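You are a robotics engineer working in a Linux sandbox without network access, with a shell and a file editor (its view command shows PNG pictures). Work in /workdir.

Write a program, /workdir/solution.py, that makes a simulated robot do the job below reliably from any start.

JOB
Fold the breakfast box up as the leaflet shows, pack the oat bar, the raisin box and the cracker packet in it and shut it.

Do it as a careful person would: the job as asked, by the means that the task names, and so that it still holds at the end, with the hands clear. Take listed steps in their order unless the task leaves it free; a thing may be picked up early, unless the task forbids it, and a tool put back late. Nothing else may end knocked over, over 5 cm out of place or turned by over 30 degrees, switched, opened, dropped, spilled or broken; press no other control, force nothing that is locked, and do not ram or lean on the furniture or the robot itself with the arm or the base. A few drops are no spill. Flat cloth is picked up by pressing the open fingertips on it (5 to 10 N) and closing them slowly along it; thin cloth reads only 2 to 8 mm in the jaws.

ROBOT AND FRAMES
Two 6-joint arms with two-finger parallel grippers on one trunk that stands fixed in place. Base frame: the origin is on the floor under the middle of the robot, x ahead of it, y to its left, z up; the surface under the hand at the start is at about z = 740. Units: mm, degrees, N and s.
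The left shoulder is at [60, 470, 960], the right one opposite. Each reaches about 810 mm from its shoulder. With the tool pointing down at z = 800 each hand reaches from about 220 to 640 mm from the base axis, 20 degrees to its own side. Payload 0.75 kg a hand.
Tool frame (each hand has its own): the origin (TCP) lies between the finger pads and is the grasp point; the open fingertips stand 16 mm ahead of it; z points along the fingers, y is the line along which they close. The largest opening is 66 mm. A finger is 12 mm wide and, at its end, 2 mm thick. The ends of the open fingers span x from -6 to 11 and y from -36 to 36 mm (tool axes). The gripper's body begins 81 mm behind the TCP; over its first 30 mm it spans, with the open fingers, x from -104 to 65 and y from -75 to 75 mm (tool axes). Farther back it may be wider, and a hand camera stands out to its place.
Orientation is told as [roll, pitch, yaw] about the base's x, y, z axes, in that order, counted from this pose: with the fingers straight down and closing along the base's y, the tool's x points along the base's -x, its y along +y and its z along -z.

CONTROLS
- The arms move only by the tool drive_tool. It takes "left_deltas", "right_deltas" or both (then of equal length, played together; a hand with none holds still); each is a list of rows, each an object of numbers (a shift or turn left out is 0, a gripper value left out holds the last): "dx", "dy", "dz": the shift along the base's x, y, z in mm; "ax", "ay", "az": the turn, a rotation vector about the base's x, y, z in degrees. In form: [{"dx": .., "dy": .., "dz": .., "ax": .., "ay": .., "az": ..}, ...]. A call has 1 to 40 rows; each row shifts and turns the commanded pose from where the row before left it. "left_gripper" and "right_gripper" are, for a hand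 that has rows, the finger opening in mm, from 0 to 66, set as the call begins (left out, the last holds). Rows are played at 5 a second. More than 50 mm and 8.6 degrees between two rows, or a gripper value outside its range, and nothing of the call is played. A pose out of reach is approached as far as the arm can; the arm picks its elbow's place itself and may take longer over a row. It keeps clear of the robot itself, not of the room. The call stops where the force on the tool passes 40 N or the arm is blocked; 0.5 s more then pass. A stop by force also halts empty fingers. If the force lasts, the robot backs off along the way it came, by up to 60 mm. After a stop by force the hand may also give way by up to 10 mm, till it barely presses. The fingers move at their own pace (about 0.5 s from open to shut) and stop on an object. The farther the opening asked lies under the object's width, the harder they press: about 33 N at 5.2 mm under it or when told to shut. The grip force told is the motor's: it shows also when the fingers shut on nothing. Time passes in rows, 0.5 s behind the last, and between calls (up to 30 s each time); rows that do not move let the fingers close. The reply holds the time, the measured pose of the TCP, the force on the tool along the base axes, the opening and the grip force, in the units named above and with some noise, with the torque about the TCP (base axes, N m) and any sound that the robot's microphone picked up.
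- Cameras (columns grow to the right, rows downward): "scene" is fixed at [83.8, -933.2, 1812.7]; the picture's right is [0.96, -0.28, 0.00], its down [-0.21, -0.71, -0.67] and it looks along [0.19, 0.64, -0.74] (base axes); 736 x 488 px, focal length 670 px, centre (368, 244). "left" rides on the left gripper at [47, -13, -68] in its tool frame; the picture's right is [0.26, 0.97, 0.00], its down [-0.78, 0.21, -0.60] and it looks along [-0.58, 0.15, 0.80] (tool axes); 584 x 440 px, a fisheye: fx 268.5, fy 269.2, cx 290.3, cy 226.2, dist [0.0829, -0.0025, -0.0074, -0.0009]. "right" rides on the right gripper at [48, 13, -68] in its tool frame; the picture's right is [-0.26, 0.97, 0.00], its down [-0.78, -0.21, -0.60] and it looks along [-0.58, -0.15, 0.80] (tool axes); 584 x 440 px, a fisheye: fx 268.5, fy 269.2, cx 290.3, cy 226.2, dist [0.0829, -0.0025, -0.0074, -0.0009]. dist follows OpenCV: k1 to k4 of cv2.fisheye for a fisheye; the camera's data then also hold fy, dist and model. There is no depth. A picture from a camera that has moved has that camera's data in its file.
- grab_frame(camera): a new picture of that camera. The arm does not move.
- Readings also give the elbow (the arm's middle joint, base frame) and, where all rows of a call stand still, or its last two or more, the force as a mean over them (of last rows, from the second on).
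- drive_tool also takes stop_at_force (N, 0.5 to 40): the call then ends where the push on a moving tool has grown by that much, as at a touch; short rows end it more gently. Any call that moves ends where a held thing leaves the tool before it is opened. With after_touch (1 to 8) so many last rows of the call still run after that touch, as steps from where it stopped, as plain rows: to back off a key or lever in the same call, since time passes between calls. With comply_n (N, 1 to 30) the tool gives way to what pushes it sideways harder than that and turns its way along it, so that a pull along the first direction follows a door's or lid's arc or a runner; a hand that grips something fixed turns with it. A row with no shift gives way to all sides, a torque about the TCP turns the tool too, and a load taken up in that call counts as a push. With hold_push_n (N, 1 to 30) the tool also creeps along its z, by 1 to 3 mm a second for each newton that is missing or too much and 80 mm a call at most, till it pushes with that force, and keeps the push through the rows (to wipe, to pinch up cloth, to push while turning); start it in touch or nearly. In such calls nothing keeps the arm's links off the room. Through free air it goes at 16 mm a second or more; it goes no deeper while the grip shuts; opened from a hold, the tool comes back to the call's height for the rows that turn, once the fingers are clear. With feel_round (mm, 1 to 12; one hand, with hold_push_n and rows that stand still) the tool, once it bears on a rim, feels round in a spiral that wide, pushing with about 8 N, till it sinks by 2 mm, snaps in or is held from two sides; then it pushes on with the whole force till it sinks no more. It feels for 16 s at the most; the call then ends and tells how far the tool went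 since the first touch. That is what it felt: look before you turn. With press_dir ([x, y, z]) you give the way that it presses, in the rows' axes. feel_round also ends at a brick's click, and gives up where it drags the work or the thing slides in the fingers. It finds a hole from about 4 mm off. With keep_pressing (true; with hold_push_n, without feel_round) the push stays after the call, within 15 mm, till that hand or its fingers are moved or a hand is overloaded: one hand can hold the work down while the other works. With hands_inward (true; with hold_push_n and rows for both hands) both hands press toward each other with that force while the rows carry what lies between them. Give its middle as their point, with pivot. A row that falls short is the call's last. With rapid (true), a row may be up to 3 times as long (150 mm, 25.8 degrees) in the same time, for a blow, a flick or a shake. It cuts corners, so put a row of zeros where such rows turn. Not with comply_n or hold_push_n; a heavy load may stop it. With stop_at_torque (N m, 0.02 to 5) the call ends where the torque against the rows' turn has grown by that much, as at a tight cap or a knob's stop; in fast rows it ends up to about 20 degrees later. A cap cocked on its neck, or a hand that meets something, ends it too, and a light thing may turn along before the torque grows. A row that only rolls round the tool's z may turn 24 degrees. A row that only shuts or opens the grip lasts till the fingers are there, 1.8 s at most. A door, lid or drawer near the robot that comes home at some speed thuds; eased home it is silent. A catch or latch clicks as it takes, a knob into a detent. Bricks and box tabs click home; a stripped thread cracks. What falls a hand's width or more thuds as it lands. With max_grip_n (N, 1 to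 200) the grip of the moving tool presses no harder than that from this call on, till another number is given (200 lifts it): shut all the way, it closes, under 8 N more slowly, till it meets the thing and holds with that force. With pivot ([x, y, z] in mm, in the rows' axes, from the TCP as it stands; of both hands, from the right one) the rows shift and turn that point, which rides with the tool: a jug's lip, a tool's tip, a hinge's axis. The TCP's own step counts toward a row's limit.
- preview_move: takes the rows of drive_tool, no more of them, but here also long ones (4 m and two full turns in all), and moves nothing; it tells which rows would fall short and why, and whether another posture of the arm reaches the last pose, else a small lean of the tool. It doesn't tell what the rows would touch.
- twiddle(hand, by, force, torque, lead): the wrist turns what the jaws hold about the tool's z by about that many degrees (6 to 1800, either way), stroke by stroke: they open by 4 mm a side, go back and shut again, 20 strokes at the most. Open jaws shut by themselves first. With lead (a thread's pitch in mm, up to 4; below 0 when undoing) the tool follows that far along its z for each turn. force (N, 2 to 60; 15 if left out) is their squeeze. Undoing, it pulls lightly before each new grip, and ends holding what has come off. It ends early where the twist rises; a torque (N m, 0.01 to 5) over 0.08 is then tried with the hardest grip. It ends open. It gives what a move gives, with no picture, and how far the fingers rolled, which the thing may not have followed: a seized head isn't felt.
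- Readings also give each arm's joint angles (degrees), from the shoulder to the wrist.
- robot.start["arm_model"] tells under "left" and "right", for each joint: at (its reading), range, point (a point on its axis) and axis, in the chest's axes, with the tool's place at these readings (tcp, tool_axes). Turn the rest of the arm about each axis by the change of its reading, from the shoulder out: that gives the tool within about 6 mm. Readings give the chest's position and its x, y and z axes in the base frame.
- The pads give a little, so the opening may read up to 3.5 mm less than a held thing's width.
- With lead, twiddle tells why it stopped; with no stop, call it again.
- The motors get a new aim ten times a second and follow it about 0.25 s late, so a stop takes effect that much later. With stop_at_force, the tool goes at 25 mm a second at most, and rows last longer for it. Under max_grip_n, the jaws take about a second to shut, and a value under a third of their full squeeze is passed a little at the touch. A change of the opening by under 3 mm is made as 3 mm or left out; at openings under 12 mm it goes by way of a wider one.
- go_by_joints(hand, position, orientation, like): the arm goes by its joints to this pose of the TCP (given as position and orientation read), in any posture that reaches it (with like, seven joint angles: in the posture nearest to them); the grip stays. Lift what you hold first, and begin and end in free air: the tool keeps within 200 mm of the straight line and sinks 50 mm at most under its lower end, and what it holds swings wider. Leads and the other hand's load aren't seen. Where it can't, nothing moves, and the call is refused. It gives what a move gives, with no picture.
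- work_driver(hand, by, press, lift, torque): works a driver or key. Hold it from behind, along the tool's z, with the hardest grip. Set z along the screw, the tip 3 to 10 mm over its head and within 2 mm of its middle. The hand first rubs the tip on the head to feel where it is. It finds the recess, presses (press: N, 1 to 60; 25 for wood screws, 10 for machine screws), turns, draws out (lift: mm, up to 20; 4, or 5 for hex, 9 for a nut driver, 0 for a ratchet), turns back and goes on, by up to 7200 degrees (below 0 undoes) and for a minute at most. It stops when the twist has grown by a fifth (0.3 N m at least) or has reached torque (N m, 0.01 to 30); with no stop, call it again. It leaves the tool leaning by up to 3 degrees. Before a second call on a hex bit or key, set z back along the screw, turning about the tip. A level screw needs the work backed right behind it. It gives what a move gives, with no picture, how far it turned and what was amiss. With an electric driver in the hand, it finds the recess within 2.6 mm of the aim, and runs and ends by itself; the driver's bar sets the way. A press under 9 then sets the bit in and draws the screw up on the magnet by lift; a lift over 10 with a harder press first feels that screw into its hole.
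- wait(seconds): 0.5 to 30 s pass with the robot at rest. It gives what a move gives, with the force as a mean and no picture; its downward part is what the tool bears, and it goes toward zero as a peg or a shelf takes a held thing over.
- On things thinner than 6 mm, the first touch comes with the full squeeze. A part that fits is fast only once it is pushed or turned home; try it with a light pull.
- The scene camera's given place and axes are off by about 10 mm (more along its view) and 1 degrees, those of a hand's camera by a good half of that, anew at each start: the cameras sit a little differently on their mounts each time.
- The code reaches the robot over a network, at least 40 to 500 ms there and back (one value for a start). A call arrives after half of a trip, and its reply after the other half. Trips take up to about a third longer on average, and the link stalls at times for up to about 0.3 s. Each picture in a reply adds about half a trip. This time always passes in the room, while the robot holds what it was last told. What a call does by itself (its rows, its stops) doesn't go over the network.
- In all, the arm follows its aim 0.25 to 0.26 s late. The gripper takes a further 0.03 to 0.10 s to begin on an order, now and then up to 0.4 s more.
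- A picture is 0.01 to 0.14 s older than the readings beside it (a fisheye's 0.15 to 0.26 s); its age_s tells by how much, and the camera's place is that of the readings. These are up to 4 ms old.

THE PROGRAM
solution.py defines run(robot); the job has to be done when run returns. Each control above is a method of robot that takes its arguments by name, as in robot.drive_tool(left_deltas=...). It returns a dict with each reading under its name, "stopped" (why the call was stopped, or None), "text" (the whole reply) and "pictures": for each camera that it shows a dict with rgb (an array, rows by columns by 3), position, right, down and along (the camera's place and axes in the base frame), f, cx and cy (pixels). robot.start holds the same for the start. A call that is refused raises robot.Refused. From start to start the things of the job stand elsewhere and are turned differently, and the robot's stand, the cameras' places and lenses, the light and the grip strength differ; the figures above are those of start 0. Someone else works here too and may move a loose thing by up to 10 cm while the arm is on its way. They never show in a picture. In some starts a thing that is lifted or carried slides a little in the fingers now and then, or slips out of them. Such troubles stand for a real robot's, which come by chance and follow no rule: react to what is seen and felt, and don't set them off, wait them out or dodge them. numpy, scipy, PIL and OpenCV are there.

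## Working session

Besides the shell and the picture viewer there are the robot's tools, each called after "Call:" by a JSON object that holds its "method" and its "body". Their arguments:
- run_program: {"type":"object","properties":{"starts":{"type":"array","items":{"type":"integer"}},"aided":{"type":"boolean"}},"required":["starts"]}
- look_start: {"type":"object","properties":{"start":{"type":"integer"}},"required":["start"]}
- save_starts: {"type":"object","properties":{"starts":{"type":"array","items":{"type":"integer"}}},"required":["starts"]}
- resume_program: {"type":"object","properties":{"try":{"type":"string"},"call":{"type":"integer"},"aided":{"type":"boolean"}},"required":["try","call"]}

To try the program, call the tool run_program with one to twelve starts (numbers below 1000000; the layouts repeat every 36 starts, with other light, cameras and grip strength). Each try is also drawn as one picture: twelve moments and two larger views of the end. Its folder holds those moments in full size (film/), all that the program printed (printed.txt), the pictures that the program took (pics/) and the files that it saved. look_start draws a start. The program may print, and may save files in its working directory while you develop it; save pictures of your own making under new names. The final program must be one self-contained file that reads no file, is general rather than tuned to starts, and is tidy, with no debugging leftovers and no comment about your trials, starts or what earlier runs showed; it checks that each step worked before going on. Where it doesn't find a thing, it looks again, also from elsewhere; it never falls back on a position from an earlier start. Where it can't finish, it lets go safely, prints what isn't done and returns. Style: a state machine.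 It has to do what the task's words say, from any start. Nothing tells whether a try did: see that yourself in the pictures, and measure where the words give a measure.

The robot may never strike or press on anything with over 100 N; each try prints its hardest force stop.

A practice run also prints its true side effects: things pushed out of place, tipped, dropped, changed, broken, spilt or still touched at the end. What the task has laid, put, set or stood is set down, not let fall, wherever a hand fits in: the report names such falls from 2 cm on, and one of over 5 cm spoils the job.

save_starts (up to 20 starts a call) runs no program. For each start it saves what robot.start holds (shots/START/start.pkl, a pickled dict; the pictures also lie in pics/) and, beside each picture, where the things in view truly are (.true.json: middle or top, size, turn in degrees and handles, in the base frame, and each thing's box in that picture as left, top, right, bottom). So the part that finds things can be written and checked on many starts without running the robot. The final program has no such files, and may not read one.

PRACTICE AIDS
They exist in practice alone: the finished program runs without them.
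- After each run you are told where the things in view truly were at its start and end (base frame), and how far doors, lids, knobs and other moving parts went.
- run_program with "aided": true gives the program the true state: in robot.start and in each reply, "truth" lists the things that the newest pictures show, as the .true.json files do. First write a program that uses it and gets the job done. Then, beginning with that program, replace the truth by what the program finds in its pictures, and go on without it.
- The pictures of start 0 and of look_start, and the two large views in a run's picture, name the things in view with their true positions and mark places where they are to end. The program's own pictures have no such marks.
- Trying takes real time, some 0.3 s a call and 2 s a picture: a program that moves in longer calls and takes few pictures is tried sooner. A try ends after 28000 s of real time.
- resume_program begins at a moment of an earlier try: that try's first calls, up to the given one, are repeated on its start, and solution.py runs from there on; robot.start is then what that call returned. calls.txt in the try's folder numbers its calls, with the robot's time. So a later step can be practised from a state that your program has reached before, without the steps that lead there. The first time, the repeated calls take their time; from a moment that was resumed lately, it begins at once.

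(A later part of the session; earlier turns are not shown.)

View /workdir/pics/m.png

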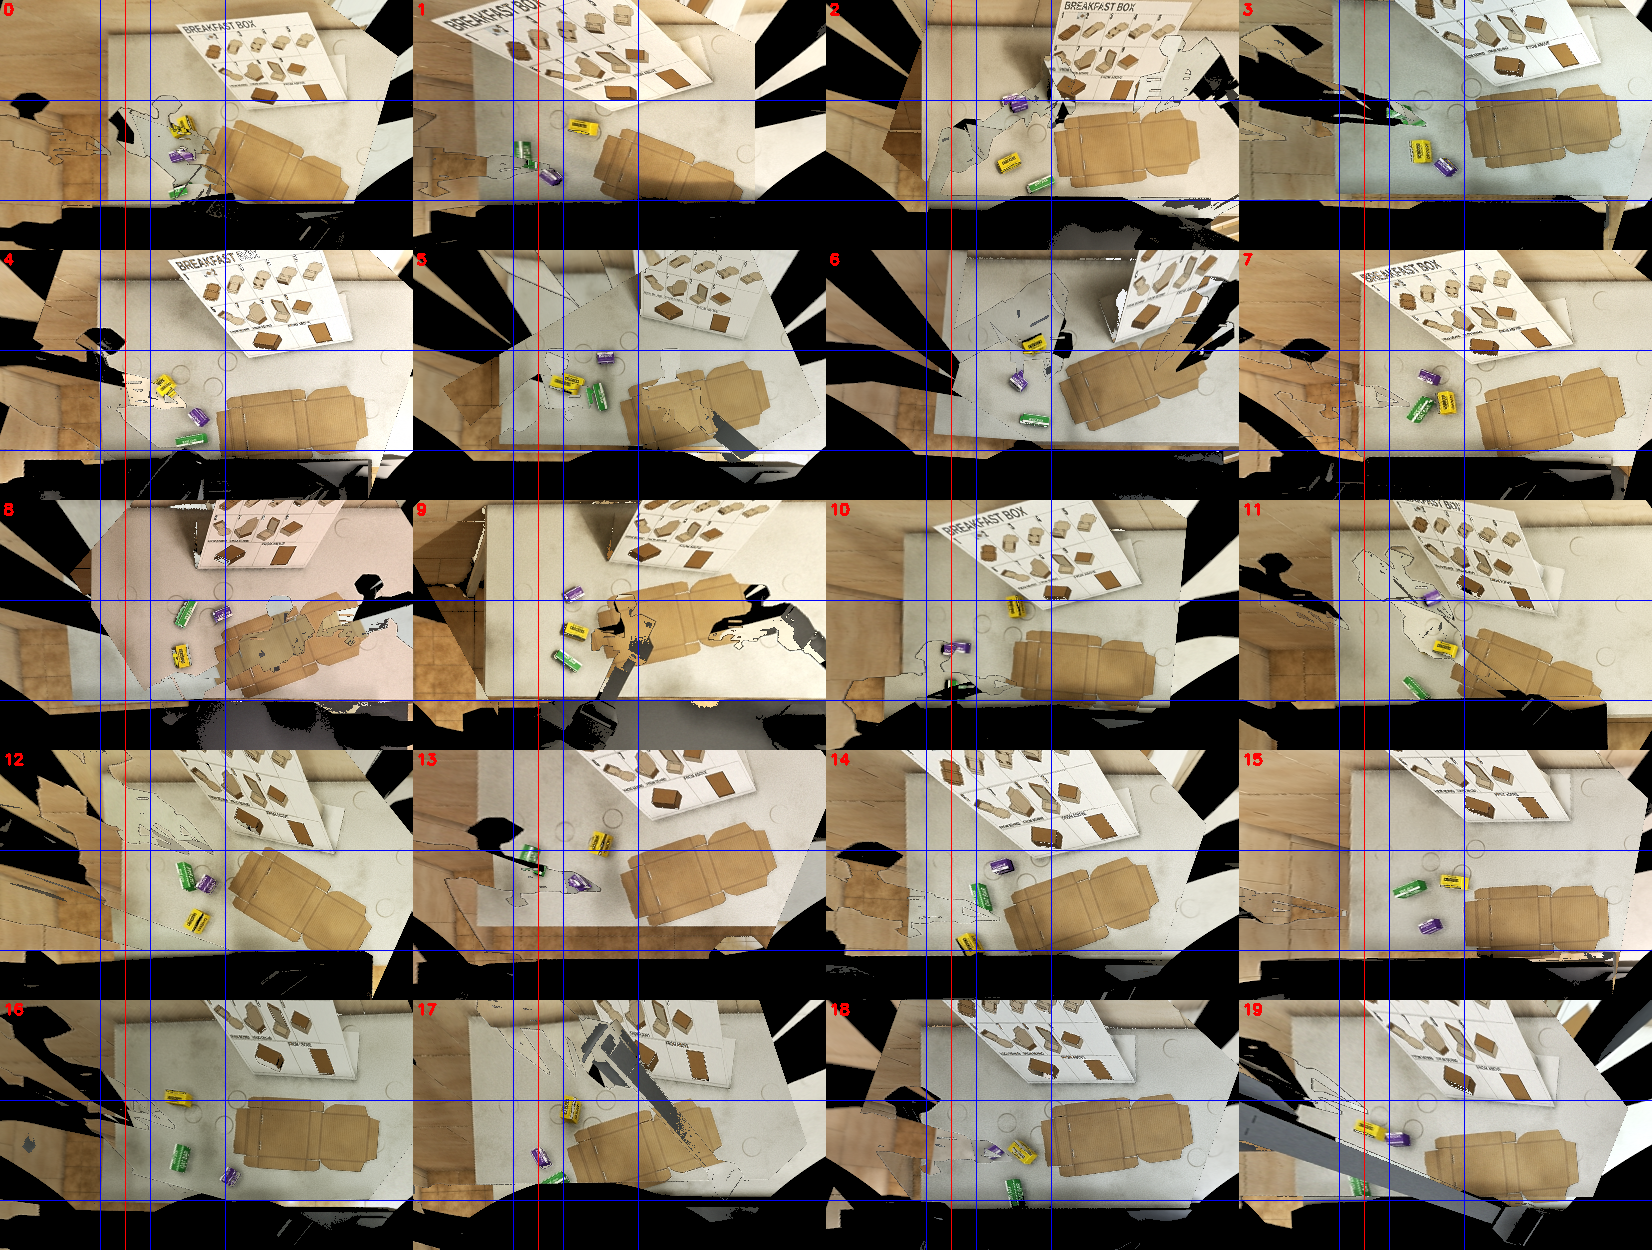

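```bash
cd /workdir; ls; wc -l dev/*.py; cat dev/geo.py
```

```text
dev
mont.py
pics
runs
shots
solution.py
start0
t1.py
t2.py
   10 dev/crop.py
  111 dev/est.py
   30 dev/ex.py
  226 dev/geo.py
  606 dev/job.py
   13 dev/lg.py
  124 dev/mot.py
    5 dev/off.py
   16 dev/t10.py
   13 dev/t11.py
   14 dev/t12.py
   22 dev/t13.py
    5 dev/t14.py
   10 dev/t15.py
   20 dev/t16.py
   14 dev/t17.py
   21 dev/t3.py
   25 dev/t4.py
   29 dev/t5.py
   31 dev/t6.py
   19 dev/t7.py
   25 dev/t8.py
   17 dev/t9.py
   39 dev/util.py
  187 dev/vis.py
 1632 total
import numpy as np
import cv2
from scipy.spatial.transform import Rotation

TABLE = 740.0
CARD = 3.0
X, Y, Z = np.eye(3)
TOOL_DOWN = np.diag([-1.0, 1.0, -1.0])


# ---------------------------------------------------------------- geometry

def rot(axis, degrees):
    """Rotation matrix about an axis."""
    return cv2.Rodrigues(unit(axis) * np.radians(degrees))[0]


def expm(vector):
    """Rotation matrix of a rotation vector in degrees."""
    return cv2.Rodrigues(np.radians(np.asarray(vector, float)))[0]


def logm(matrix):
    """Rotation vector, in degrees, of a rotation matrix."""
    return Rotation.from_matrix(matrix).as_rotvec(degrees=True)


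def unit(vector):
    vector = np.asarray(vector, float)
    return vector / np.linalg.norm(vector)


def pose(rotation=np.eye(3), position=(0, 0, 0)):
    matrix = np.eye(4)
    matrix[:3, :3] = rotation
    matrix[:3, 3] = position
    return matrix


def inverse(matrix):
    return pose(matrix[:3, :3].T, -matrix[:3, :3].T @ matrix[:3, 3])


def apply(matrix, points):
    return np.asarray(points, float) @ matrix[:3, :3].T + matrix[:3, 3]


def twist(six):
    """Pose of a shift (mm) and a rotation vector (degrees)."""
    return pose(expm(six[3:]), six[:3])


def turn_about(point, axis, degrees):
    rotation = rot(axis, degrees)
    return pose(rotation, np.asarray(point, float) - rotation @ point)


def on_table(x, y, yaw):
    return pose(rot(Z, yaw), (x, y, TABLE))


def wrap(degrees, period=360.0):
    return (degrees + period / 2) % period - period / 2


# ---------------------------------------------------------------- arm

UPPER = np.array([60.0, 0.0, 300.0])
FOREARM = 300.0
HAND = 199.8
SIDE = {"left": -1.0, "right": 1.0}
JOINT_RANGE = np.array([[-175, 175], [-104, 70], [2, 178], [-175, 175], [-105, 126], [-175, 175]], float)


def shoulder(hand):
    return np.array([60.0, -470.0 * SIDE[hand], 960.0])


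def arm_frames(hand, q):
    """Points and axes of the six joints, and the tool's pose."""
    s = SIDE[hand]
    r0 = rot(Z, s * q[0])
    r1 = r0 @ rot(Y, q[1])
    elbow = shoulder(hand) + r1 @ UPPER
    r2 = r1 @ rot(Y, q[2])
    wrist = elbow + r2[:, 2] * FOREARM
    r3 = r2 @ rot(Z, s * q[3])
    r4 = r3 @ rot(Y, q[4])
    r5 = r4 @ rot(Z, s * q[5])
    points = np.array([shoulder(hand), shoulder(hand), elbow, wrist, wrist, wrist])
    axes = np.array([s * Z, r0[:, 1], r1[:, 1], s * r2[:, 2], r3[:, 1], s * r4[:, 2]])
    return points, axes, pose(r5, wrist + r5[:, 2] * HAND)


def forward(hand, q):
    return arm_frames(hand, q)[2]


def joints_for(hand, tool, near=None):
    """Joint angles that give a tool pose (elbow up), or None out of reach."""
    s = SIDE[hand]
    wrist = tool[:3, 3] - HAND * tool[:3, 2] - shoulder(hand)
    q0 = np.degrees(np.arctan2(wrist[1], wrist[0]))
    out, upper = np.hypot(wrist[0], wrist[1]), np.linalg.norm(UPPER)
    span = np.hypot(out, wrist[2])
    if span > upper + FOREARM - 0.5:
        return None
    bend = np.degrees(np.arccos((span ** 2 - upper ** 2 - FOREARM ** 2) / (2 * upper * FOREARM)))
    lift = np.degrees(np.arccos((span ** 2 + upper ** 2 - FOREARM ** 2) / (2 * upper * span)))
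    offset = np.degrees(np.arctan2(UPPER[0], UPPER[2]))
    q1 = np.degrees(np.arctan2(out, wrist[2])) - lift - offset
    q2 = bend + offset
    m = (rot(Z, q0) @ rot(Y, q1 + q2)).T @ tool[:3, :3]
    q4 = np.degrees(np.arccos(np.clip(m[2, 2], -1, 1)))
    q3 = np.degrees(np.arctan2(m[1, 2], m[0, 2]))
    q5 = np.degrees(np.arctan2(m[2, 1], -m[2, 0]))
    options = [np.array([s * q0, q1, q2, s * q3, q4, s * q5]),
               np.array([s * q0, q1, q2, wrap(s * q3 + 180), -q4, wrap(s * q5 + 180)])]
    if near is None:
        return options[0]
    for q in options:
        q[3:] = near[3:] + wrap(q[3:] - near[3:])
    return min(options, key=lambda q: np.abs(q - near).sum())


def joint_margin(q):
    if q is None:
        return -99.0
    return float(min((q - JOINT_RANGE[:, 0]).min(), (JOINT_RANGE[:, 1] - q).min()))


# ---------------------------------------------------------------- cameras

class Picture:
    """A picture with its lens and the camera pose that came with it."""

    def __init__(self, data):
        self.rgb = np.asarray(data["rgb"])
        axes = np.array([data["right"], data["down"], data["along"]], float).T
        self.told = pose(Rotation.from_matrix(axes).as_matrix(), data["position"])
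        self.focal = np.array([data["f"], data.get("fy", data["f"])], float)
        self.centre = np.array([data["cx"], data["cy"]], float)
        self.dist = data["dist"] if data.get("model") == "fisheye" else None
        self.size = np.array(self.rgb.shape[1::-1])
        smooth = cv2.GaussianBlur(self.rgb.astype(np.float32), (0, 0), 0.8)
        self.light = smooth.mean(2)
        self.brown = np.log((smooth[..., 0] + 8) / (smooth[..., 2] + 8))
        self.dark = 0.27 * np.percentile(self.light, 90)

    def project(self, points):
        """Pixels of points given in the camera's frame."""
        if self.dist is None:
            return points[..., :2] / np.maximum(points[..., 2:], 1.0) * self.focal + self.centre
        radius = np.hypot(points[..., 0], points[..., 1]) + 1e-9
        angle = np.minimum(np.arctan2(radius, points[..., 2]), 1.5)
        k, a2 = self.dist, angle ** 2
        bent = angle * (1 + a2 * (k[0] + a2 * (k[1] + a2 * (k[2] + a2 * k[3]))))
        return points[..., :2] * (bent / radius)[..., None] * self.focal + self.centre

    def rays(self, pixels):
        """Unit rays, in the camera's frame, through pixels."""
        flat = (np.asarray(pixels, float) - self.centre) / self.focal
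        if self.dist is None:
            rays = np.concatenate([flat, np.ones_like(flat[..., :1])], -1)
            return rays / np.linalg.norm(rays, axis=-1, keepdims=True)
        bent = np.linalg.norm(flat, axis=-1) + 1e-9
        angle, k = bent.copy(), self.dist
        for _ in range(8):
            a2 = angle ** 2
            angle = bent / (1 + a2 * (k[0] + a2 * (k[1] + a2 * (k[2] + a2 * k[3]))))
        return np.concatenate([flat * (np.sin(angle) / bent)[..., None], np.cos(angle)[..., None]], -1)

    def sample(self, image, pixels, outside=0.0):
        pixels = pixels.astype(np.float32)
        return cv2.remap(image, pixels[..., 0], pixels[..., 1], cv2.INTER_LINEAR,
                         borderMode=cv2.BORDER_CONSTANT, borderValue=outside)


# ---------------------------------------------------------------- the box
# Box frame: origin under the middle of the floor, y toward the front wall, z up.

def mirrored(half):
    return half + [(-x, y) for x, y in reversed(half)]


def box_panels():
    """name: (parent, point on the crease, crease axis, outline in the flat blank)."""
    panels = {
        "floor": (None, (0, 0), X, mirrored([(96.5, -101.6), (96.5, 101.6)])),
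        "front": ("floor", (0, 101.6), X, mirrored([(96.5, 101.6), (96.5, 149.7)])),
        "top": ("front", (0, 149.7), X, mirrored([(93.5, 149.7), (93.5, 156.2)])),
        "inner": ("top", (0, 156.2), X, mirrored([(93.0, 156.2), (91.5, 201.5), (70, 201.5), (69, 203.8),
                                                  (37, 203.8), (36, 201.5)])),
        "back": ("floor", (0, -101.6), -X, mirrored([(95.0, -149.7), (95.0, -101.6)])),
        "lid": ("back", (0, -149.7), -X, mirrored([(91.7, -343.2), (91.7, -149.7)])),
        "tuck": ("lid", (0, -343.2), -X, mirrored([(74.5, -383.0), (86.0, -343.2)])),
    }
    for tag, s in (("+", 1), ("-", -1)):
        def side(points):
            return [(s * x, y) for x, y in points][::s]
        panels["side" + tag] = ("floor", (s * 96.5, 0), -s * Y,
                                side([(96.5, -98.2), (144.8, -98.2), (144.8, 98.2), (96.5, 98.2)]))
        panels["fear" + tag] = ("side" + tag, (0, 98.2), X,
                                side([(99.0, 98.2), (143.3, 98.2), (143.3, 136), (133, 156.4), (99.0, 156.4)]))
        panels["bear" + tag] = ("side" + tag, (0, -98.2), -X,
                                side([(99.0, -155.5), (133, -155.5), (143.3, -133), (143.3, -98.2), (99.0, -98.2)]))
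        panels["wing" + tag] = ("lid", (s * 91.7, 0), -s * Y,
                                side([(91.7, -337), (131.3, -322.5), (131.3, -201), (120, -180), (106, -163.5),
                                      (91.7, -157.5)]))
    return panels


PANELS = box_panels()


def panel_poses(angles):
    """Pose of each panel: from the flat blank to the box frame."""
    poses = {}
    for name, (parent, point, axis, _) in PANELS.items():
        if parent is None:
            poses[name] = np.eye(4)
        elif angles.get(name, 0.0) == 0.0:
            poses[name] = poses[parent]
        else:
            poses[name] = poses[parent] @ turn_about(np.r_[point, CARD / 2], axis, angles[name])
    return poses
```

```bash
cd /workdir; cat dev/vis.py dev/est.py dev/mot.py dev/ex.py
```

```text
from geo import *

NAMES = list(PANELS)


def inside(polygon, points, margin=0.0):
    """Which flat points lie inside a (nearly convex, anticlockwise) outline."""
    hull = HULLS[polygon]
    return ((points[..., None, :2] * hull[:, :2]).sum(-1) < hull[:, 2] + margin).all(-1)


def half_planes(outline):
    corners = cv2.convexHull(np.array(outline, np.float32), clockwise=False)[:, 0].astype(float)
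    along = np.roll(corners, -1, 0) - corners
    normals = np.stack([along[:, 1], -along[:, 0]], 1) / np.linalg.norm(along, axis=1)[:, None]
    return np.column_stack([normals, (normals * corners).sum(1)])


HULLS = {name: half_planes(panel[3]) for name, panel in PANELS.items()}


def rim_points(spacing=7.0):
    """Points round each panel: panel index, place in the blank, outward direction, neighbour."""
    rows = []
    for index, name in enumerate(NAMES):
        corners = np.array(PANELS[name][3], float)
        if cv2.contourArea(corners.astype(np.float32), True) < 0:
            corners = corners[::-1]
        for a, b in zip(corners, np.roll(corners, -1, 0)):
            length = np.linalg.norm(b - a)
            out = np.array([b[1] - a[1], a[0] - b[0]]) / length
            count = int((length - 3) / spacing + 0.5)
            for k in range(count):
                point = a + (b - a) * (1.5 + (length - 3) * (k + 0.5) / count) / length
                joined = [n for n in NAMES if n != name and inside(n, point + 0.6 * out)
                          and (PANELS[n][0] == name or PANELS[name][0] == n)]
                rows.append([index, *point, *out, NAMES.index(joined[0]) if joined else -1])
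    rows = np.array(rows)
    zeros = np.zeros(len(rows))
    return (rows[:, 0].astype(int), np.column_stack([rows[:, 1:3], zeros]),
            np.column_stack([rows[:, 3:5], zeros]), rows[:, 5].astype(int))


RIM_PANEL, RIM_POINT, RIM_OUT, RIM_NEXT = rim_points()


def stacked(angles):
    poses = panel_poses(angles)
    return np.array([poses[name] for name in NAMES])


def carry(poses, points):
    return np.einsum("nij,nj->ni", poses[:, :3, :3], points) + poses[:, :3, 3]


def first_hit(poses, eye, targets):
    """Where rays from the eye first meet card, as a share of the way to their targets, and on which panel."""
    share, which = np.full(len(targets), np.inf), np.full(len(targets), -1)
    for index, name in enumerate(NAMES):
        back = inverse(poses[index])
        start, ends = apply(back, eye), apply(back, targets)
        for face in (0.0, CARD):
            with np.errstate(divide="ignore", invalid="ignore"):
                s = (face - start[2]) / (ends[:, 2] - start[2])
                hit = (s > 0) & (s < share) & inside(name, start + s[:, None] * (ends - start))
            share[hit], which[hit] = s[hit], index
    return share, which


def outline_seen(picture, camera, angles):
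    """Visible rim points for a camera pose in the box frame: panel, point, pixel, outward normal, backdrop."""
    poses = stacked(angles)
    eye = camera[:3, 3]
    each = poses[RIM_PANEL]
    place = carry(each, RIM_POINT + Z * CARD / 2)
    out = np.einsum("nij,nj->ni", each[:, :3, :3], RIM_OUT)
    face = each[:, :3, 2]
    to_eye = eye - place
    distance = np.linalg.norm(to_eye, axis=1)
    top_near = (to_eye * face).sum(1) > 0
    cut_seen = (to_eye * out).sum(1) > 0
    points = RIM_POINT + np.outer(top_near != cut_seen, Z * CARD)
    place = carry(each, points)
    to_camera = inverse(camera)
    pixels = picture.project(apply(to_camera, place))
    along = picture.project(apply(to_camera, place + np.cross(face, out))) - pixels
    normals = np.stack([along[:, 1], -along[:, 0]], 1) / (np.linalg.norm(along, axis=1)[:, None] + 1e-9)
    middle = picture.project(apply(to_camera, carry(each, RIM_POINT - 3 * RIM_OUT + Z * CARD / 2)))
    normals *= np.sign(((pixels - middle) * normals).sum(1))[:, None]
    keep = (pixels > 6).all(1) & (pixels < picture.size - 6).all(1) & (apply(to_camera, place)[:, 2] > 20)
    share, _ = first_hit(poses, eye, place)
    keep &= share > 1 - 4.0 / distance
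    backdrop = np.full(len(place), -1)
    for offset in (5.0, 2.0):
        rays = picture.rays(pixels + offset * normals) @ camera[:3, :3].T
        share, which = first_hit(poses, eye, eye + rays * distance[:, None])
        backdrop = np.where(which >= 0, which, backdrop)
        keep &= (which < 0) | (share > 1 + 6.0 / distance)
    return RIM_PANEL[keep], points[keep], pixels[keep], normals[keep], backdrop[keep]


def find_edges(picture, camera, angles, reach):
    """Match the box's outline against the table: panel, point, found pixel, normal."""
    panel, points, pixels, normals, backdrop = outline_seen(picture, camera, angles)
    keep = backdrop < 0
    panel, points, pixels, normals = panel[keep], points[keep], pixels[keep], normals[keep]
    if not len(panel):
        return panel, points, pixels, normals
    steps = np.arange(-reach - 4, reach + 4.01, 0.5)
    line = pixels[:, None] + steps[None, :, None] * normals[:, None]
    brown = picture.sample(picture.brown, line)
    light = np.log(picture.sample(picture.light, line) + 4)
    lit = cv2.erode(light, np.ones((1, 17))) > np.log(picture.dark + 4)
    kernel = np.array([[1, 1, 1, 1, 1, 0.5, 0, -0.5, -1, -1, -1, -1, -1]], np.float32) / 5.5
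    fall = cv2.filter2D(brown, -1, kernel)
    rise = -cv2.filter2D(light, -1, kernel)
    score = np.where(lit & (fall > 0.08), fall + 0.3 * np.clip(rise, -0.2, 0.8), 0)
    score[:, :8] = score[:, -8:] = 0
    best = np.argmax(score * (1 - 0.4 * (steps / (reach + 4)) ** 2), 1).clip(1, len(steps) - 2)
    rows = np.arange(len(best))
    before, peak, after = score[rows, best - 1], score[rows, best], score[rows, best + 1]
    good = (peak > 0.15) & (before > 0) & (after > 0)
    shift = steps[best] + 0.5 * np.clip(0.5 * (before - after) / np.minimum(before - 2 * peak + after, -1e-4), -1, 1)
    return panel[good], points[good], (pixels + shift[:, None] * normals)[good], normals[good]


def edge_errors(picture, camera, angles, edges):
    panel, points, pixels, normals = edges
    seen = picture.project(apply(inverse(camera), carry(stacked(angles)[panel], points)))
    return ((seen - pixels) * normals).sum(1)


def solve(errors, x, sigma, scale, rounds=3):
    """Robust Gauss-Newton; x is pulled toward zero with the given spreads."""
    sigma = np.asarray(sigma, float)
    for _ in range(rounds):
        now = errors(x)
        slope = np.column_stack([(errors(x + 0.01 * e) - now) / 0.01 for e in np.eye(len(x))])
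        step = np.zeros(len(x))
        for _ in range(4):
            weight = 1 / (1 + ((now + slope @ step) / scale) ** 2) / max(scale, 1.5) ** 2
            normal = slope.T @ (slope * weight[:, None]) + np.diag(sigma ** -2.0)
            step = -np.linalg.solve(normal, slope.T @ (weight * now) + x / sigma ** 2)
        x = x + step
    return x, normal


def fit_camera(picture, camera, angles, sigma, reaches=(24, 16, 10, 6, 4, 3)):
    x = np.zeros(6)
    for reach in reaches:
        edges = find_edges(picture, camera @ twist(x), angles, reach)
        x, normal = solve(lambda v: edge_errors(picture, camera @ twist(v), angles, edges), x, sigma, reach / 4, 2)
    return camera @ twist(x), edges, edge_errors(picture, camera @ twist(x), angles, edges), normal


def blank_mask(yaw, cell, size):
    mask = np.zeros((size, size), np.uint8)
    for panel in PANELS.values():
        corners = (np.array(panel[3]) + (0, 90)) @ rot(Z, yaw)[:2, :2].T / cell + size // 2
        cv2.fillPoly(mask, [np.round(corners[:, ::-1] * 8).astype(np.int32)], 1, shift=3)
    return mask


def search_blank(picture, camera, yaws, cell=6.0):
    """Coarse place of the flat blank on the table, and how well it fits."""
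    xs, ys = np.arange(-300, 1000, cell), np.arange(-1000, 700, cell)
    grid = np.stack([*np.meshgrid(xs, ys, indexing="ij"), np.full((len(xs), len(ys)), TABLE)], -1)
    local = apply(inverse(camera), grid)
    pixels = picture.project(local)
    valid = (picture.sample(picture.light, pixels) > picture.dark) & (local[..., 2] > 0)
    brown = picture.sample(picture.brown, pixels)
    best = (-np.inf, None)
    work = valid & (abs(grid[..., 0] - 380) < 200) & (abs(grid[..., 1] + 100) < 500)
    low, high = np.percentile(brown[work], [20, 88])
    image = (np.clip((brown - (low + high) / 2) / (high - low) * 3, -1, 1) * valid).astype(np.float32)
    size = int(680 / cell) | 1
    for yaw in yaws:
        mask = blank_mask(yaw, cell, size)
        ring = cv2.dilate(mask, np.ones((9, 9))) - mask
        band = mask - cv2.erode(mask, np.ones((9, 9)))
        template = (0.25 * mask + band - 1.0 * ring.astype(float)).astype(np.float32)
        score = cv2.matchTemplate(image, template, cv2.TM_CCORR) / np.abs(template).sum()
        i, j = np.unravel_index(score.argmax(), score.shape)
        if score[i, j] > best[0]:
            middle = np.array([xs[i + size // 2], ys[j + size // 2], 0]) + rot(Z, yaw) @ (0, 90, 0)
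            best = (score[i, j], on_table(middle[0], middle[1], yaw))
    return best
from vis import *

HANDS = ("left", "right")
HINGES = NAMES[1:]
TIP = np.array([3.3, 0.0, 15.5])
MOUNT = {"left": pose(Rotation.from_matrix([[0.256, -0.776, -0.577], [0.967, 0.206, 0.152], [0.0, -0.597, 0.802]]).as_matrix(), (47.3, -11.8, -68.3)),
         "right": pose(Rotation.from_matrix([[-0.257, -0.776, -0.577], [0.966, -0.206, -0.154], [0.0, -0.597, 0.802]]).as_matrix(), (47.3, 11.8, -68.3))}


def weight_torques(hand, q):
    """Rough gravity torques at shoulder and elbow, about 1 in a usual posture."""
    points, axes, tool = arm_frames(hand, q)
    masses = ((points[1] + points[2]) / 2, (points[2] + points[3]) / 2, points[3] + 90 * tool[:3, 2])
    levers = [sum(axes[j] @ np.cross(m - points[j], -Z) for m in masses[j - 1:]) for j in (1, 2)]
    return np.array([0, levers[0] / 900, levers[1] / 400, 0, 0, 0])


class World:
    """Gaussian estimate of the arms' and cameras' errors, the box's place and its crease angles."""

    ARM_SPREAD = [4, 4, 4, 0.4, 0.4, 0.4] + [1.5, 1, 1, 4, 3, 3] + [0.4, 0.4] + [5, 5, 5, 0.7, 0.7, 0.7]
    ARM = {"left": slice(0, 20), "right": slice(20, 40)}
    SCENE, BOX, ANGLES = slice(40, 46), slice(46, 49), slice(49, 49 + len(HINGES))

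    def __init__(self):
        spread = self.ARM_SPREAD * 2 + [12, 12, 18, 1.1, 1.1, 1.1] + [40, 40, 4] + [0.05] * len(HINGES)
        self.x = np.zeros(len(spread))
        self.cov = np.diag(np.square(spread, dtype=float))

    def box(self, x=None):
        return on_table(*(self.x if x is None else x)[self.BOX])

    def angles(self, x=None):
        return dict(zip(HINGES, (self.x if x is None else x)[self.ANGLES]))

    def arm_error(self, hand, q, x):
        e = x[self.ARM[hand]]
        base = pose(position=shoulder(hand)) @ twist(e[:6]) @ pose(position=-shoulder(hand))
        return base, e[6:12] + np.r_[0, e[12:14], 0, 0, 0] * weight_torques(hand, q)

    def tool(self, hand, q, x=None):
        """True pose of the tool at these joint readings."""
        base, offsets = self.arm_error(hand, q, self.x if x is None else x)
        return base @ forward(hand, q + offsets)

    def readings_for(self, hand, tool, near):
        """Joint readings at which the tool truly has this pose."""
        base, offsets = self.arm_error(hand, near, self.x)
        q = joints_for(hand, inverse(base) @ tool, near + offsets)
        return None if q is None else q - self.arm_error(hand, q, self.x)[1]

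    def mount(self, hand, x=None):
        return MOUNT[hand] @ twist((self.x if x is None else x)[self.ARM[hand]][14:])

    def camera(self, picture, x=None):
        x = self.x if x is None else x
        if picture.name == "scene":
            return picture.told @ twist(x[self.SCENE])
        return self.tool(picture.name, picture.joints, x) @ self.mount(picture.name, x)

    def loosen(self, shift=0.0, turn=0.0, **angles):
        """Add doubt to the box's place; set creases to (expected angle, spread)."""
        self.cov[self.BOX, self.BOX] += np.diag(np.square([shift, shift, turn]))
        for name, (value, spread) in angles.items():
            i = self.ANGLES.start + HINGES.index(name)
            self.x[i] = value
            self.cov[i, :] = self.cov[:, i] = 0
            self.cov[i, i] = spread ** 2

    def update(self, pictures, reaches=(12, 8, 5, 3, 3)):
        """Fit the box's outline in the pictures; returns the share and number of edge points that agree."""
        count = len(self.x)
        jitter = np.tile([0.5, 0.5, 0.5, 0.12, 0.12, 0.12], len(pictures))
        prior = np.zeros((count + len(jitter),) * 2)
        prior[:count, :count] = np.linalg.inv(self.cov)
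        prior[count:, count:] = np.diag(jitter ** -2.0)
        start = np.r_[self.x, 0 * jitter]
        x = start.copy()

        def view(k, v):
            return inverse(self.box(v)) @ self.camera(pictures[k], v) @ twist(v[count + 6 * k:count + 6 * k + 6])

        for reach in reaches:
            now, slopes = [], []
            for k, picture in enumerate(pictures):
                camera, angles = view(k, x), self.angles(x)
                edges = find_edges(picture, camera, angles, reach)
                errors = edge_errors(picture, camera, angles, edges)
                slope = np.zeros((len(errors), len(x)))
                local = np.column_stack([(edge_errors(picture, camera @ twist(0.01 * e), angles, edges) - errors) / 0.01
                                         for e in np.eye(6)])
                own = self.SCENE if picture.name == "scene" else self.ARM[picture.name]
                for i in np.r_[own, self.BOX, count + 6 * k:count + 6 * k + 6]:
                    change = inverse(camera) @ view(k, x + 0.01 * np.eye(len(x))[i])
                    slope[:, i] = local @ np.r_[change[:3, 3], logm(change[:3, :3])] / 0.01
                for i, name in enumerate(HINGES, self.ANGLES.start):
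                    if self.cov[i, i] > 0.01:
                        moved = {**angles, name: angles[name] + 0.01}
                        slope[:, i] = (edge_errors(picture, camera, moved, edges) - errors) / 0.01
                now.append(errors)
                slopes.append(slope)
            now, slope = np.concatenate(now), np.concatenate(slopes)
            step, scale = np.zeros(len(x)), reach / 4
            for _ in range(6):
                weight = 1 / (1 + ((now + slope @ step) / scale) ** 2) / max(scale, 1.2) ** 2
                normal = slope.T @ (slope * weight[:, None]) + prior
                step = -np.linalg.solve(normal, slope.T @ (weight * now) + prior @ (x - start))
            x = x + step
        self.x, self.cov = x[:count], np.linalg.inv(normal)[:count, :count]
        good = int((np.abs(now + slope @ step) < 1.2).sum())
        return good / max(len(now), 1), good
from est import *
import pickle,time
KEYS=("dx","dy","dz","ax","ay","az")
def tool_pose(r,h):
    return pose(Rotation.from_euler("xyz",r[h+"_orientation"],degrees=True).as_matrix()@TOOL_DOWN,r[h+"_position"])
def rpy(p,r=0,pi=0,y=0):
    return pose(Rotation.from_euler("xyz",[r,pi,y],degrees=True).as_matrix()@TOOL_DOWN,p)
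def gap(a,b):
    return np.r_[b[:3,3]-a[:3,3],logm(b[:3,:3]@a[:3,:3].T)]
def between(a,b,step=40.,turn=7.):
    d=gap(a,b)
    n=max(1,int(np.ceil(max(np.linalg.norm(d[:3])/step,np.linalg.norm(d[3:])/turn))))
    return [pose(expm(d[3:]*k/n)@a[:3,:3],a[:3,3]+d[:3]*k/n) for k in range(1,n+1)]
STIFFNESS=np.array([200,290,230,60,100,60])*1000*np.radians(1)**2
class Unreachable(Exception): pass

class Arm:
    """Keeps one arm's command, and learns how far sag and friction leave the arm behind it."""
    def __init__(self,hand,reply):
        self.hand=hand
        self.q=np.delete(reply[hand+"_joint angles"],2)
        self.read(reply)
        self.command=tool_pose(reply,hand)
        self.aim=self.q.copy()
        self.slip=np.zeros(6); self.push=np.zeros(3)
        self.lag=np.r_[np.zeros(6),-0.8,-0.5,0.08,0.8,0.55,0.2,0.25,0.2]
        self.cov=np.diag(np.square([3,3,4,.7,.7,.7,.4,.4,.05,.25,.2,.08,.08,.08]))
        self.lag[:6]=-np.linalg.solve(self.terms(self.q,self.slip)[:,:6],self.terms(self.q,self.slip)@self.lag)
    def read(self,reply):
        told=np.delete(reply[self.hand+"_joint angles"],2)
        q=joints_for(self.hand,tool_pose(reply,self.hand),told)
        self.q=q if q is not None and abs(q-told).max()<0.6 else told
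        self.width=reply[self.hand+"_width"]
        self.force=np.array(reply[self.hand+"_wrist_force"])
    def jacobian(self,q):
        points,axes,tool=arm_frames(self.hand,q)
        return np.hstack([np.radians(np.cross(axes,tool[:3,3]-points)),axes]).T,tool
    def terms(self,q,slip):
        jac,tool=self.jacobian(q)
        fixed=np.eye(6); fixed[3:,3:]=tool[:3,:3]
        return np.hstack([fixed,(jac*weight_torques(self.hand,q))[:,1:3],jac*slip])
    def command_for(self,q):
        self.slip=np.clip(self.slip+(q-self.aim)/0.2,-1,1)
        self.aim=q
        jac,tool=self.jacobian(q)
        lead=self.terms(q,self.slip*(np.array([0,0,0,1,1,1]) if self.__dict__.get('steady') else 1))@self.lag+jac@(jac[:3].T@self.push/STIFFNESS)
        return pose(expm(lead[3:])@tool[:3,:3],tool[:3,3]+lead[:3])
    def learn(self):
        terms=self.terms(self.q,self.slip); jac,tool=self.jacobian(self.q)
        noise=jac@np.diag(np.square(0.06+0.35*self.lag[8:]*(2-abs(self.slip))))@jac.T+np.diag([.3]*3+[.01]*3)
        gain=self.cov@terms.T@np.linalg.inv(terms@self.cov@terms.T+noise)
        self.lag=self.lag+gain@(gap(tool,self.command)-terms@self.lag)
        self.cov=self.cov-gain@terms@self.cov+np.diag([.05]*3+[.002]*3+[0]*8)

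class Rig:
    def __init__(s,robot,state=None):
        s.robot=robot; s.r=robot.start; s.log=[]; s.n=0
        s.arms={h:Arm(h,s.r) for h in HANDS}; s.world=World()
        s.f=open('log.txt','w'); s.truth={}
        s.goal={h:s.at(h) for h in HANDS}
        if state: s.n,s.arms,s.world,s.goal,s.truth=pickle.load(open(state,'rb'))
        s.note('start',s.r)
    def mark(s,name):
        pickle.dump((s.n,s.arms,s.world,s.goal,s.truth),open(name+'.pkl','wb')); s.say('MARK',name,'call',s.n,'t',s.r['time_s']); s.save()
    def say(s,*a):
        with np.printoptions(precision=1,suppress=True,linewidth=200): print(*a,file=s.f,flush=True)
    def note(s,kind,r,**kw):
        for t in r.get('truth',[]): s.truth[t['name']]=dict(t,n=s.n)
        s.log.append(dict(kind=kind,n=s.n,x=s.world.x.copy(),cov=s.world.cov.copy(),q={h:s.arms[h].q for h in HANDS},goal=dict(s.goal),cmd={h:s.arms[h].command for h in HANDS},slip={h:s.arms[h].slip.copy() for h in HANDS},r={k:v for k,v in r.items() if k not in('text',)},**kw))
    def save(s): pickle.dump(s.log,open('log.pkl','wb'))
    def at(s,h): return s.world.tool(h,s.arms[h].q)
    def play(s,paths,grip={},rest=0,free=False,push={},**kw):
        n=max(len(p) for p in paths.values())
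        joints={}
        for h,p in paths.items():
            q=s.arms[h].aim; joints[h]=[]
            for T in list(p)+[p[-1]]*(n+rest-len(p)):
                q=s.world.readings_for(h,T,q)
                if joint_margin(q)<0: raise Unreachable((h,T.round(2),q))
                joints[h].append(q)
        rows={h:[] for h in paths}
        before={h:s.arms[h].push for h in push}
        for k in range(n+rest):
            for h in push: s.arms[h].push=before[h]+(np.asarray(push[h],float)-before[h])*min(1,(k+1)/n)
            goals={h:s.arms[h].command_for(joints[h][k]) for h in paths}
            steps={h:gap(s.arms[h].command,goals[h]) for h in paths}
            parts=max(int(max(np.linalg.norm(d[:3])/49.5,np.linalg.norm(d[3:])/8.5))+1 for d in steps.values())
            for h in paths:
                rows[h]+=[dict(zip(KEYS,map(float,steps[h]/parts)))]*parts
                s.arms[h].command=goals[h]
        s.goal.update({h:p[-1] for h,p in paths.items()})
        total=len(next(iter(rows.values())))
        for a in range(0,total,40):
            args=dict(kw)
            for h in paths:
                args[h+'_deltas']=rows[h][a:a+40]
                if h in grip: args[h+'_gripper']=float(grip[h])
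            s.r=s.robot.drive_tool(**args); s.n+=1
            for h in HANDS: s.arms[h].read(s.r)
            s.note('move',s.r)
            if s.r['stopped']:
                s.say('STOP',s.r['stopped'])
                for h in HANDS:
                    A=s.arms[h]; A.aim=A.q.copy(); s.resync(h); s.goal[h]=s.at(h)
                    A.cov[:6,:6]+=np.diag([9]*3+[.3]*3)
                return False
        if free:
            for h in paths: s.arms[h].learn()
        return True
    def resync(s,h):
        A=s.arms[h]; p=A.push; A.aim=A.q.copy(); A.slip*=0; A.push=-A.force; A.command=A.command_for(A.q); A.push=p
    def go(s,goals,grip={},rest=0,step=40.,turn=7.,**kw):
        paths={}
        for h,Ts in goals.items():
            paths[h]=[]; a=s.goal[h]
            for T in (Ts if isinstance(Ts,list) else [Ts]): paths[h]+=between(a,T,step,turn); a=T
        return s.play(paths,grip,rest,**kw)
    def picture(s,c,data):
        p=Picture(data); p.name=c
        if c!='scene': p.joints=s.arms[c].q
        return p
    def look(s,c):
        f=s.robot.grab_frame(camera=c); s.n+=1; s.note('pic',f)
        return s.picture(c,f['pictures'][c])
from mot import *
TN={'side+':'left side','side-':'right side','fear+':'left front ear','fear-':'right front ear','bear+':'left back ear','bear-':'right back ear','front':'front wall','top':'wall top','inner':'inner wall','back':'back wall','lid':'lid','wing+':'left lid wing','wing-':'right lid wing','tuck':'lid flap'}
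def frame(point,ahead,closing,tip_y=0.):
    """tool pose with z along ahead, y near closing, the tip (at tool y = tip_y) on point"""
    z=unit(ahead); y=unit(np.asarray(closing,float)-np.dot(closing,z)*z); R=np.column_stack([np.cross(y,z),y,z])
    return pose(R,np.asarray(point,float)-R@(TIP+Y*tip_y))
def status(g,tag,*names):
    t=g.truth; b=t.get('breakfast box',{})
    B=g.world.box()
    out=[tag,g.n,'box','%d,%d,%d'%(*b['centre'][:2],b['yaw']-180)+('' if not b['tilt'] else ' tilt%d'%b['tilt'])]
    for n in names:
        e=t.get('breakfast box '+TN[n]); out+=[n,None if e is None else (e['now'] if e['n']==g.n else '(%s)'%e['now'])]
    for h in HANDS:
        if h in getattr(g,'show',HANDS): out+=[h[0],'tip',apply(inverse(B)@g.at(h),TIP),'err',B[:3,:3].T@gap(g.goal[h],g.at(h))[:3],'F',(B[:3,:3].T@g.arms[h].force).round().astype(int)]
    g.say(*out)
def sd(a): return np.sin(np.radians(a))
def cd(a): return np.cos(np.radians(a))
def firm(g,h,tries=3,tol=1.5,gain=0.8,limit=22):
    """raise the push till the hand is at its goal"""
    A=g.arms[h]
    for k in range(tries):
        e=gap(g.at(h),g.goal[h])[:3]
        if np.linalg.norm(e)<tol: break
        J=A.jacobian(A.q)[0][:3]; C=(J/STIFFNESS)@J.T
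        F=A.push+gain*np.linalg.solve(C+0.25*np.eye(3),e)
        F*=min(1,limit/np.linalg.norm(F))
        g.go({h:g.goal[h]},push={h:F})
def truebox_now(g,B0,c0=(335,-22),y0=175):
    b=g.truth['breakfast box']; return on_table(B0[0,3]+b['centre'][0]-c0[0],B0[1,3]+b['centre'][1]-c0[1],np.degrees(np.arctan2(B0[1,0],B0[0,0]))+b['yaw']-y0)
def ang(g,n): return g.truth['breakfast box '+TN[n]]['now']
```

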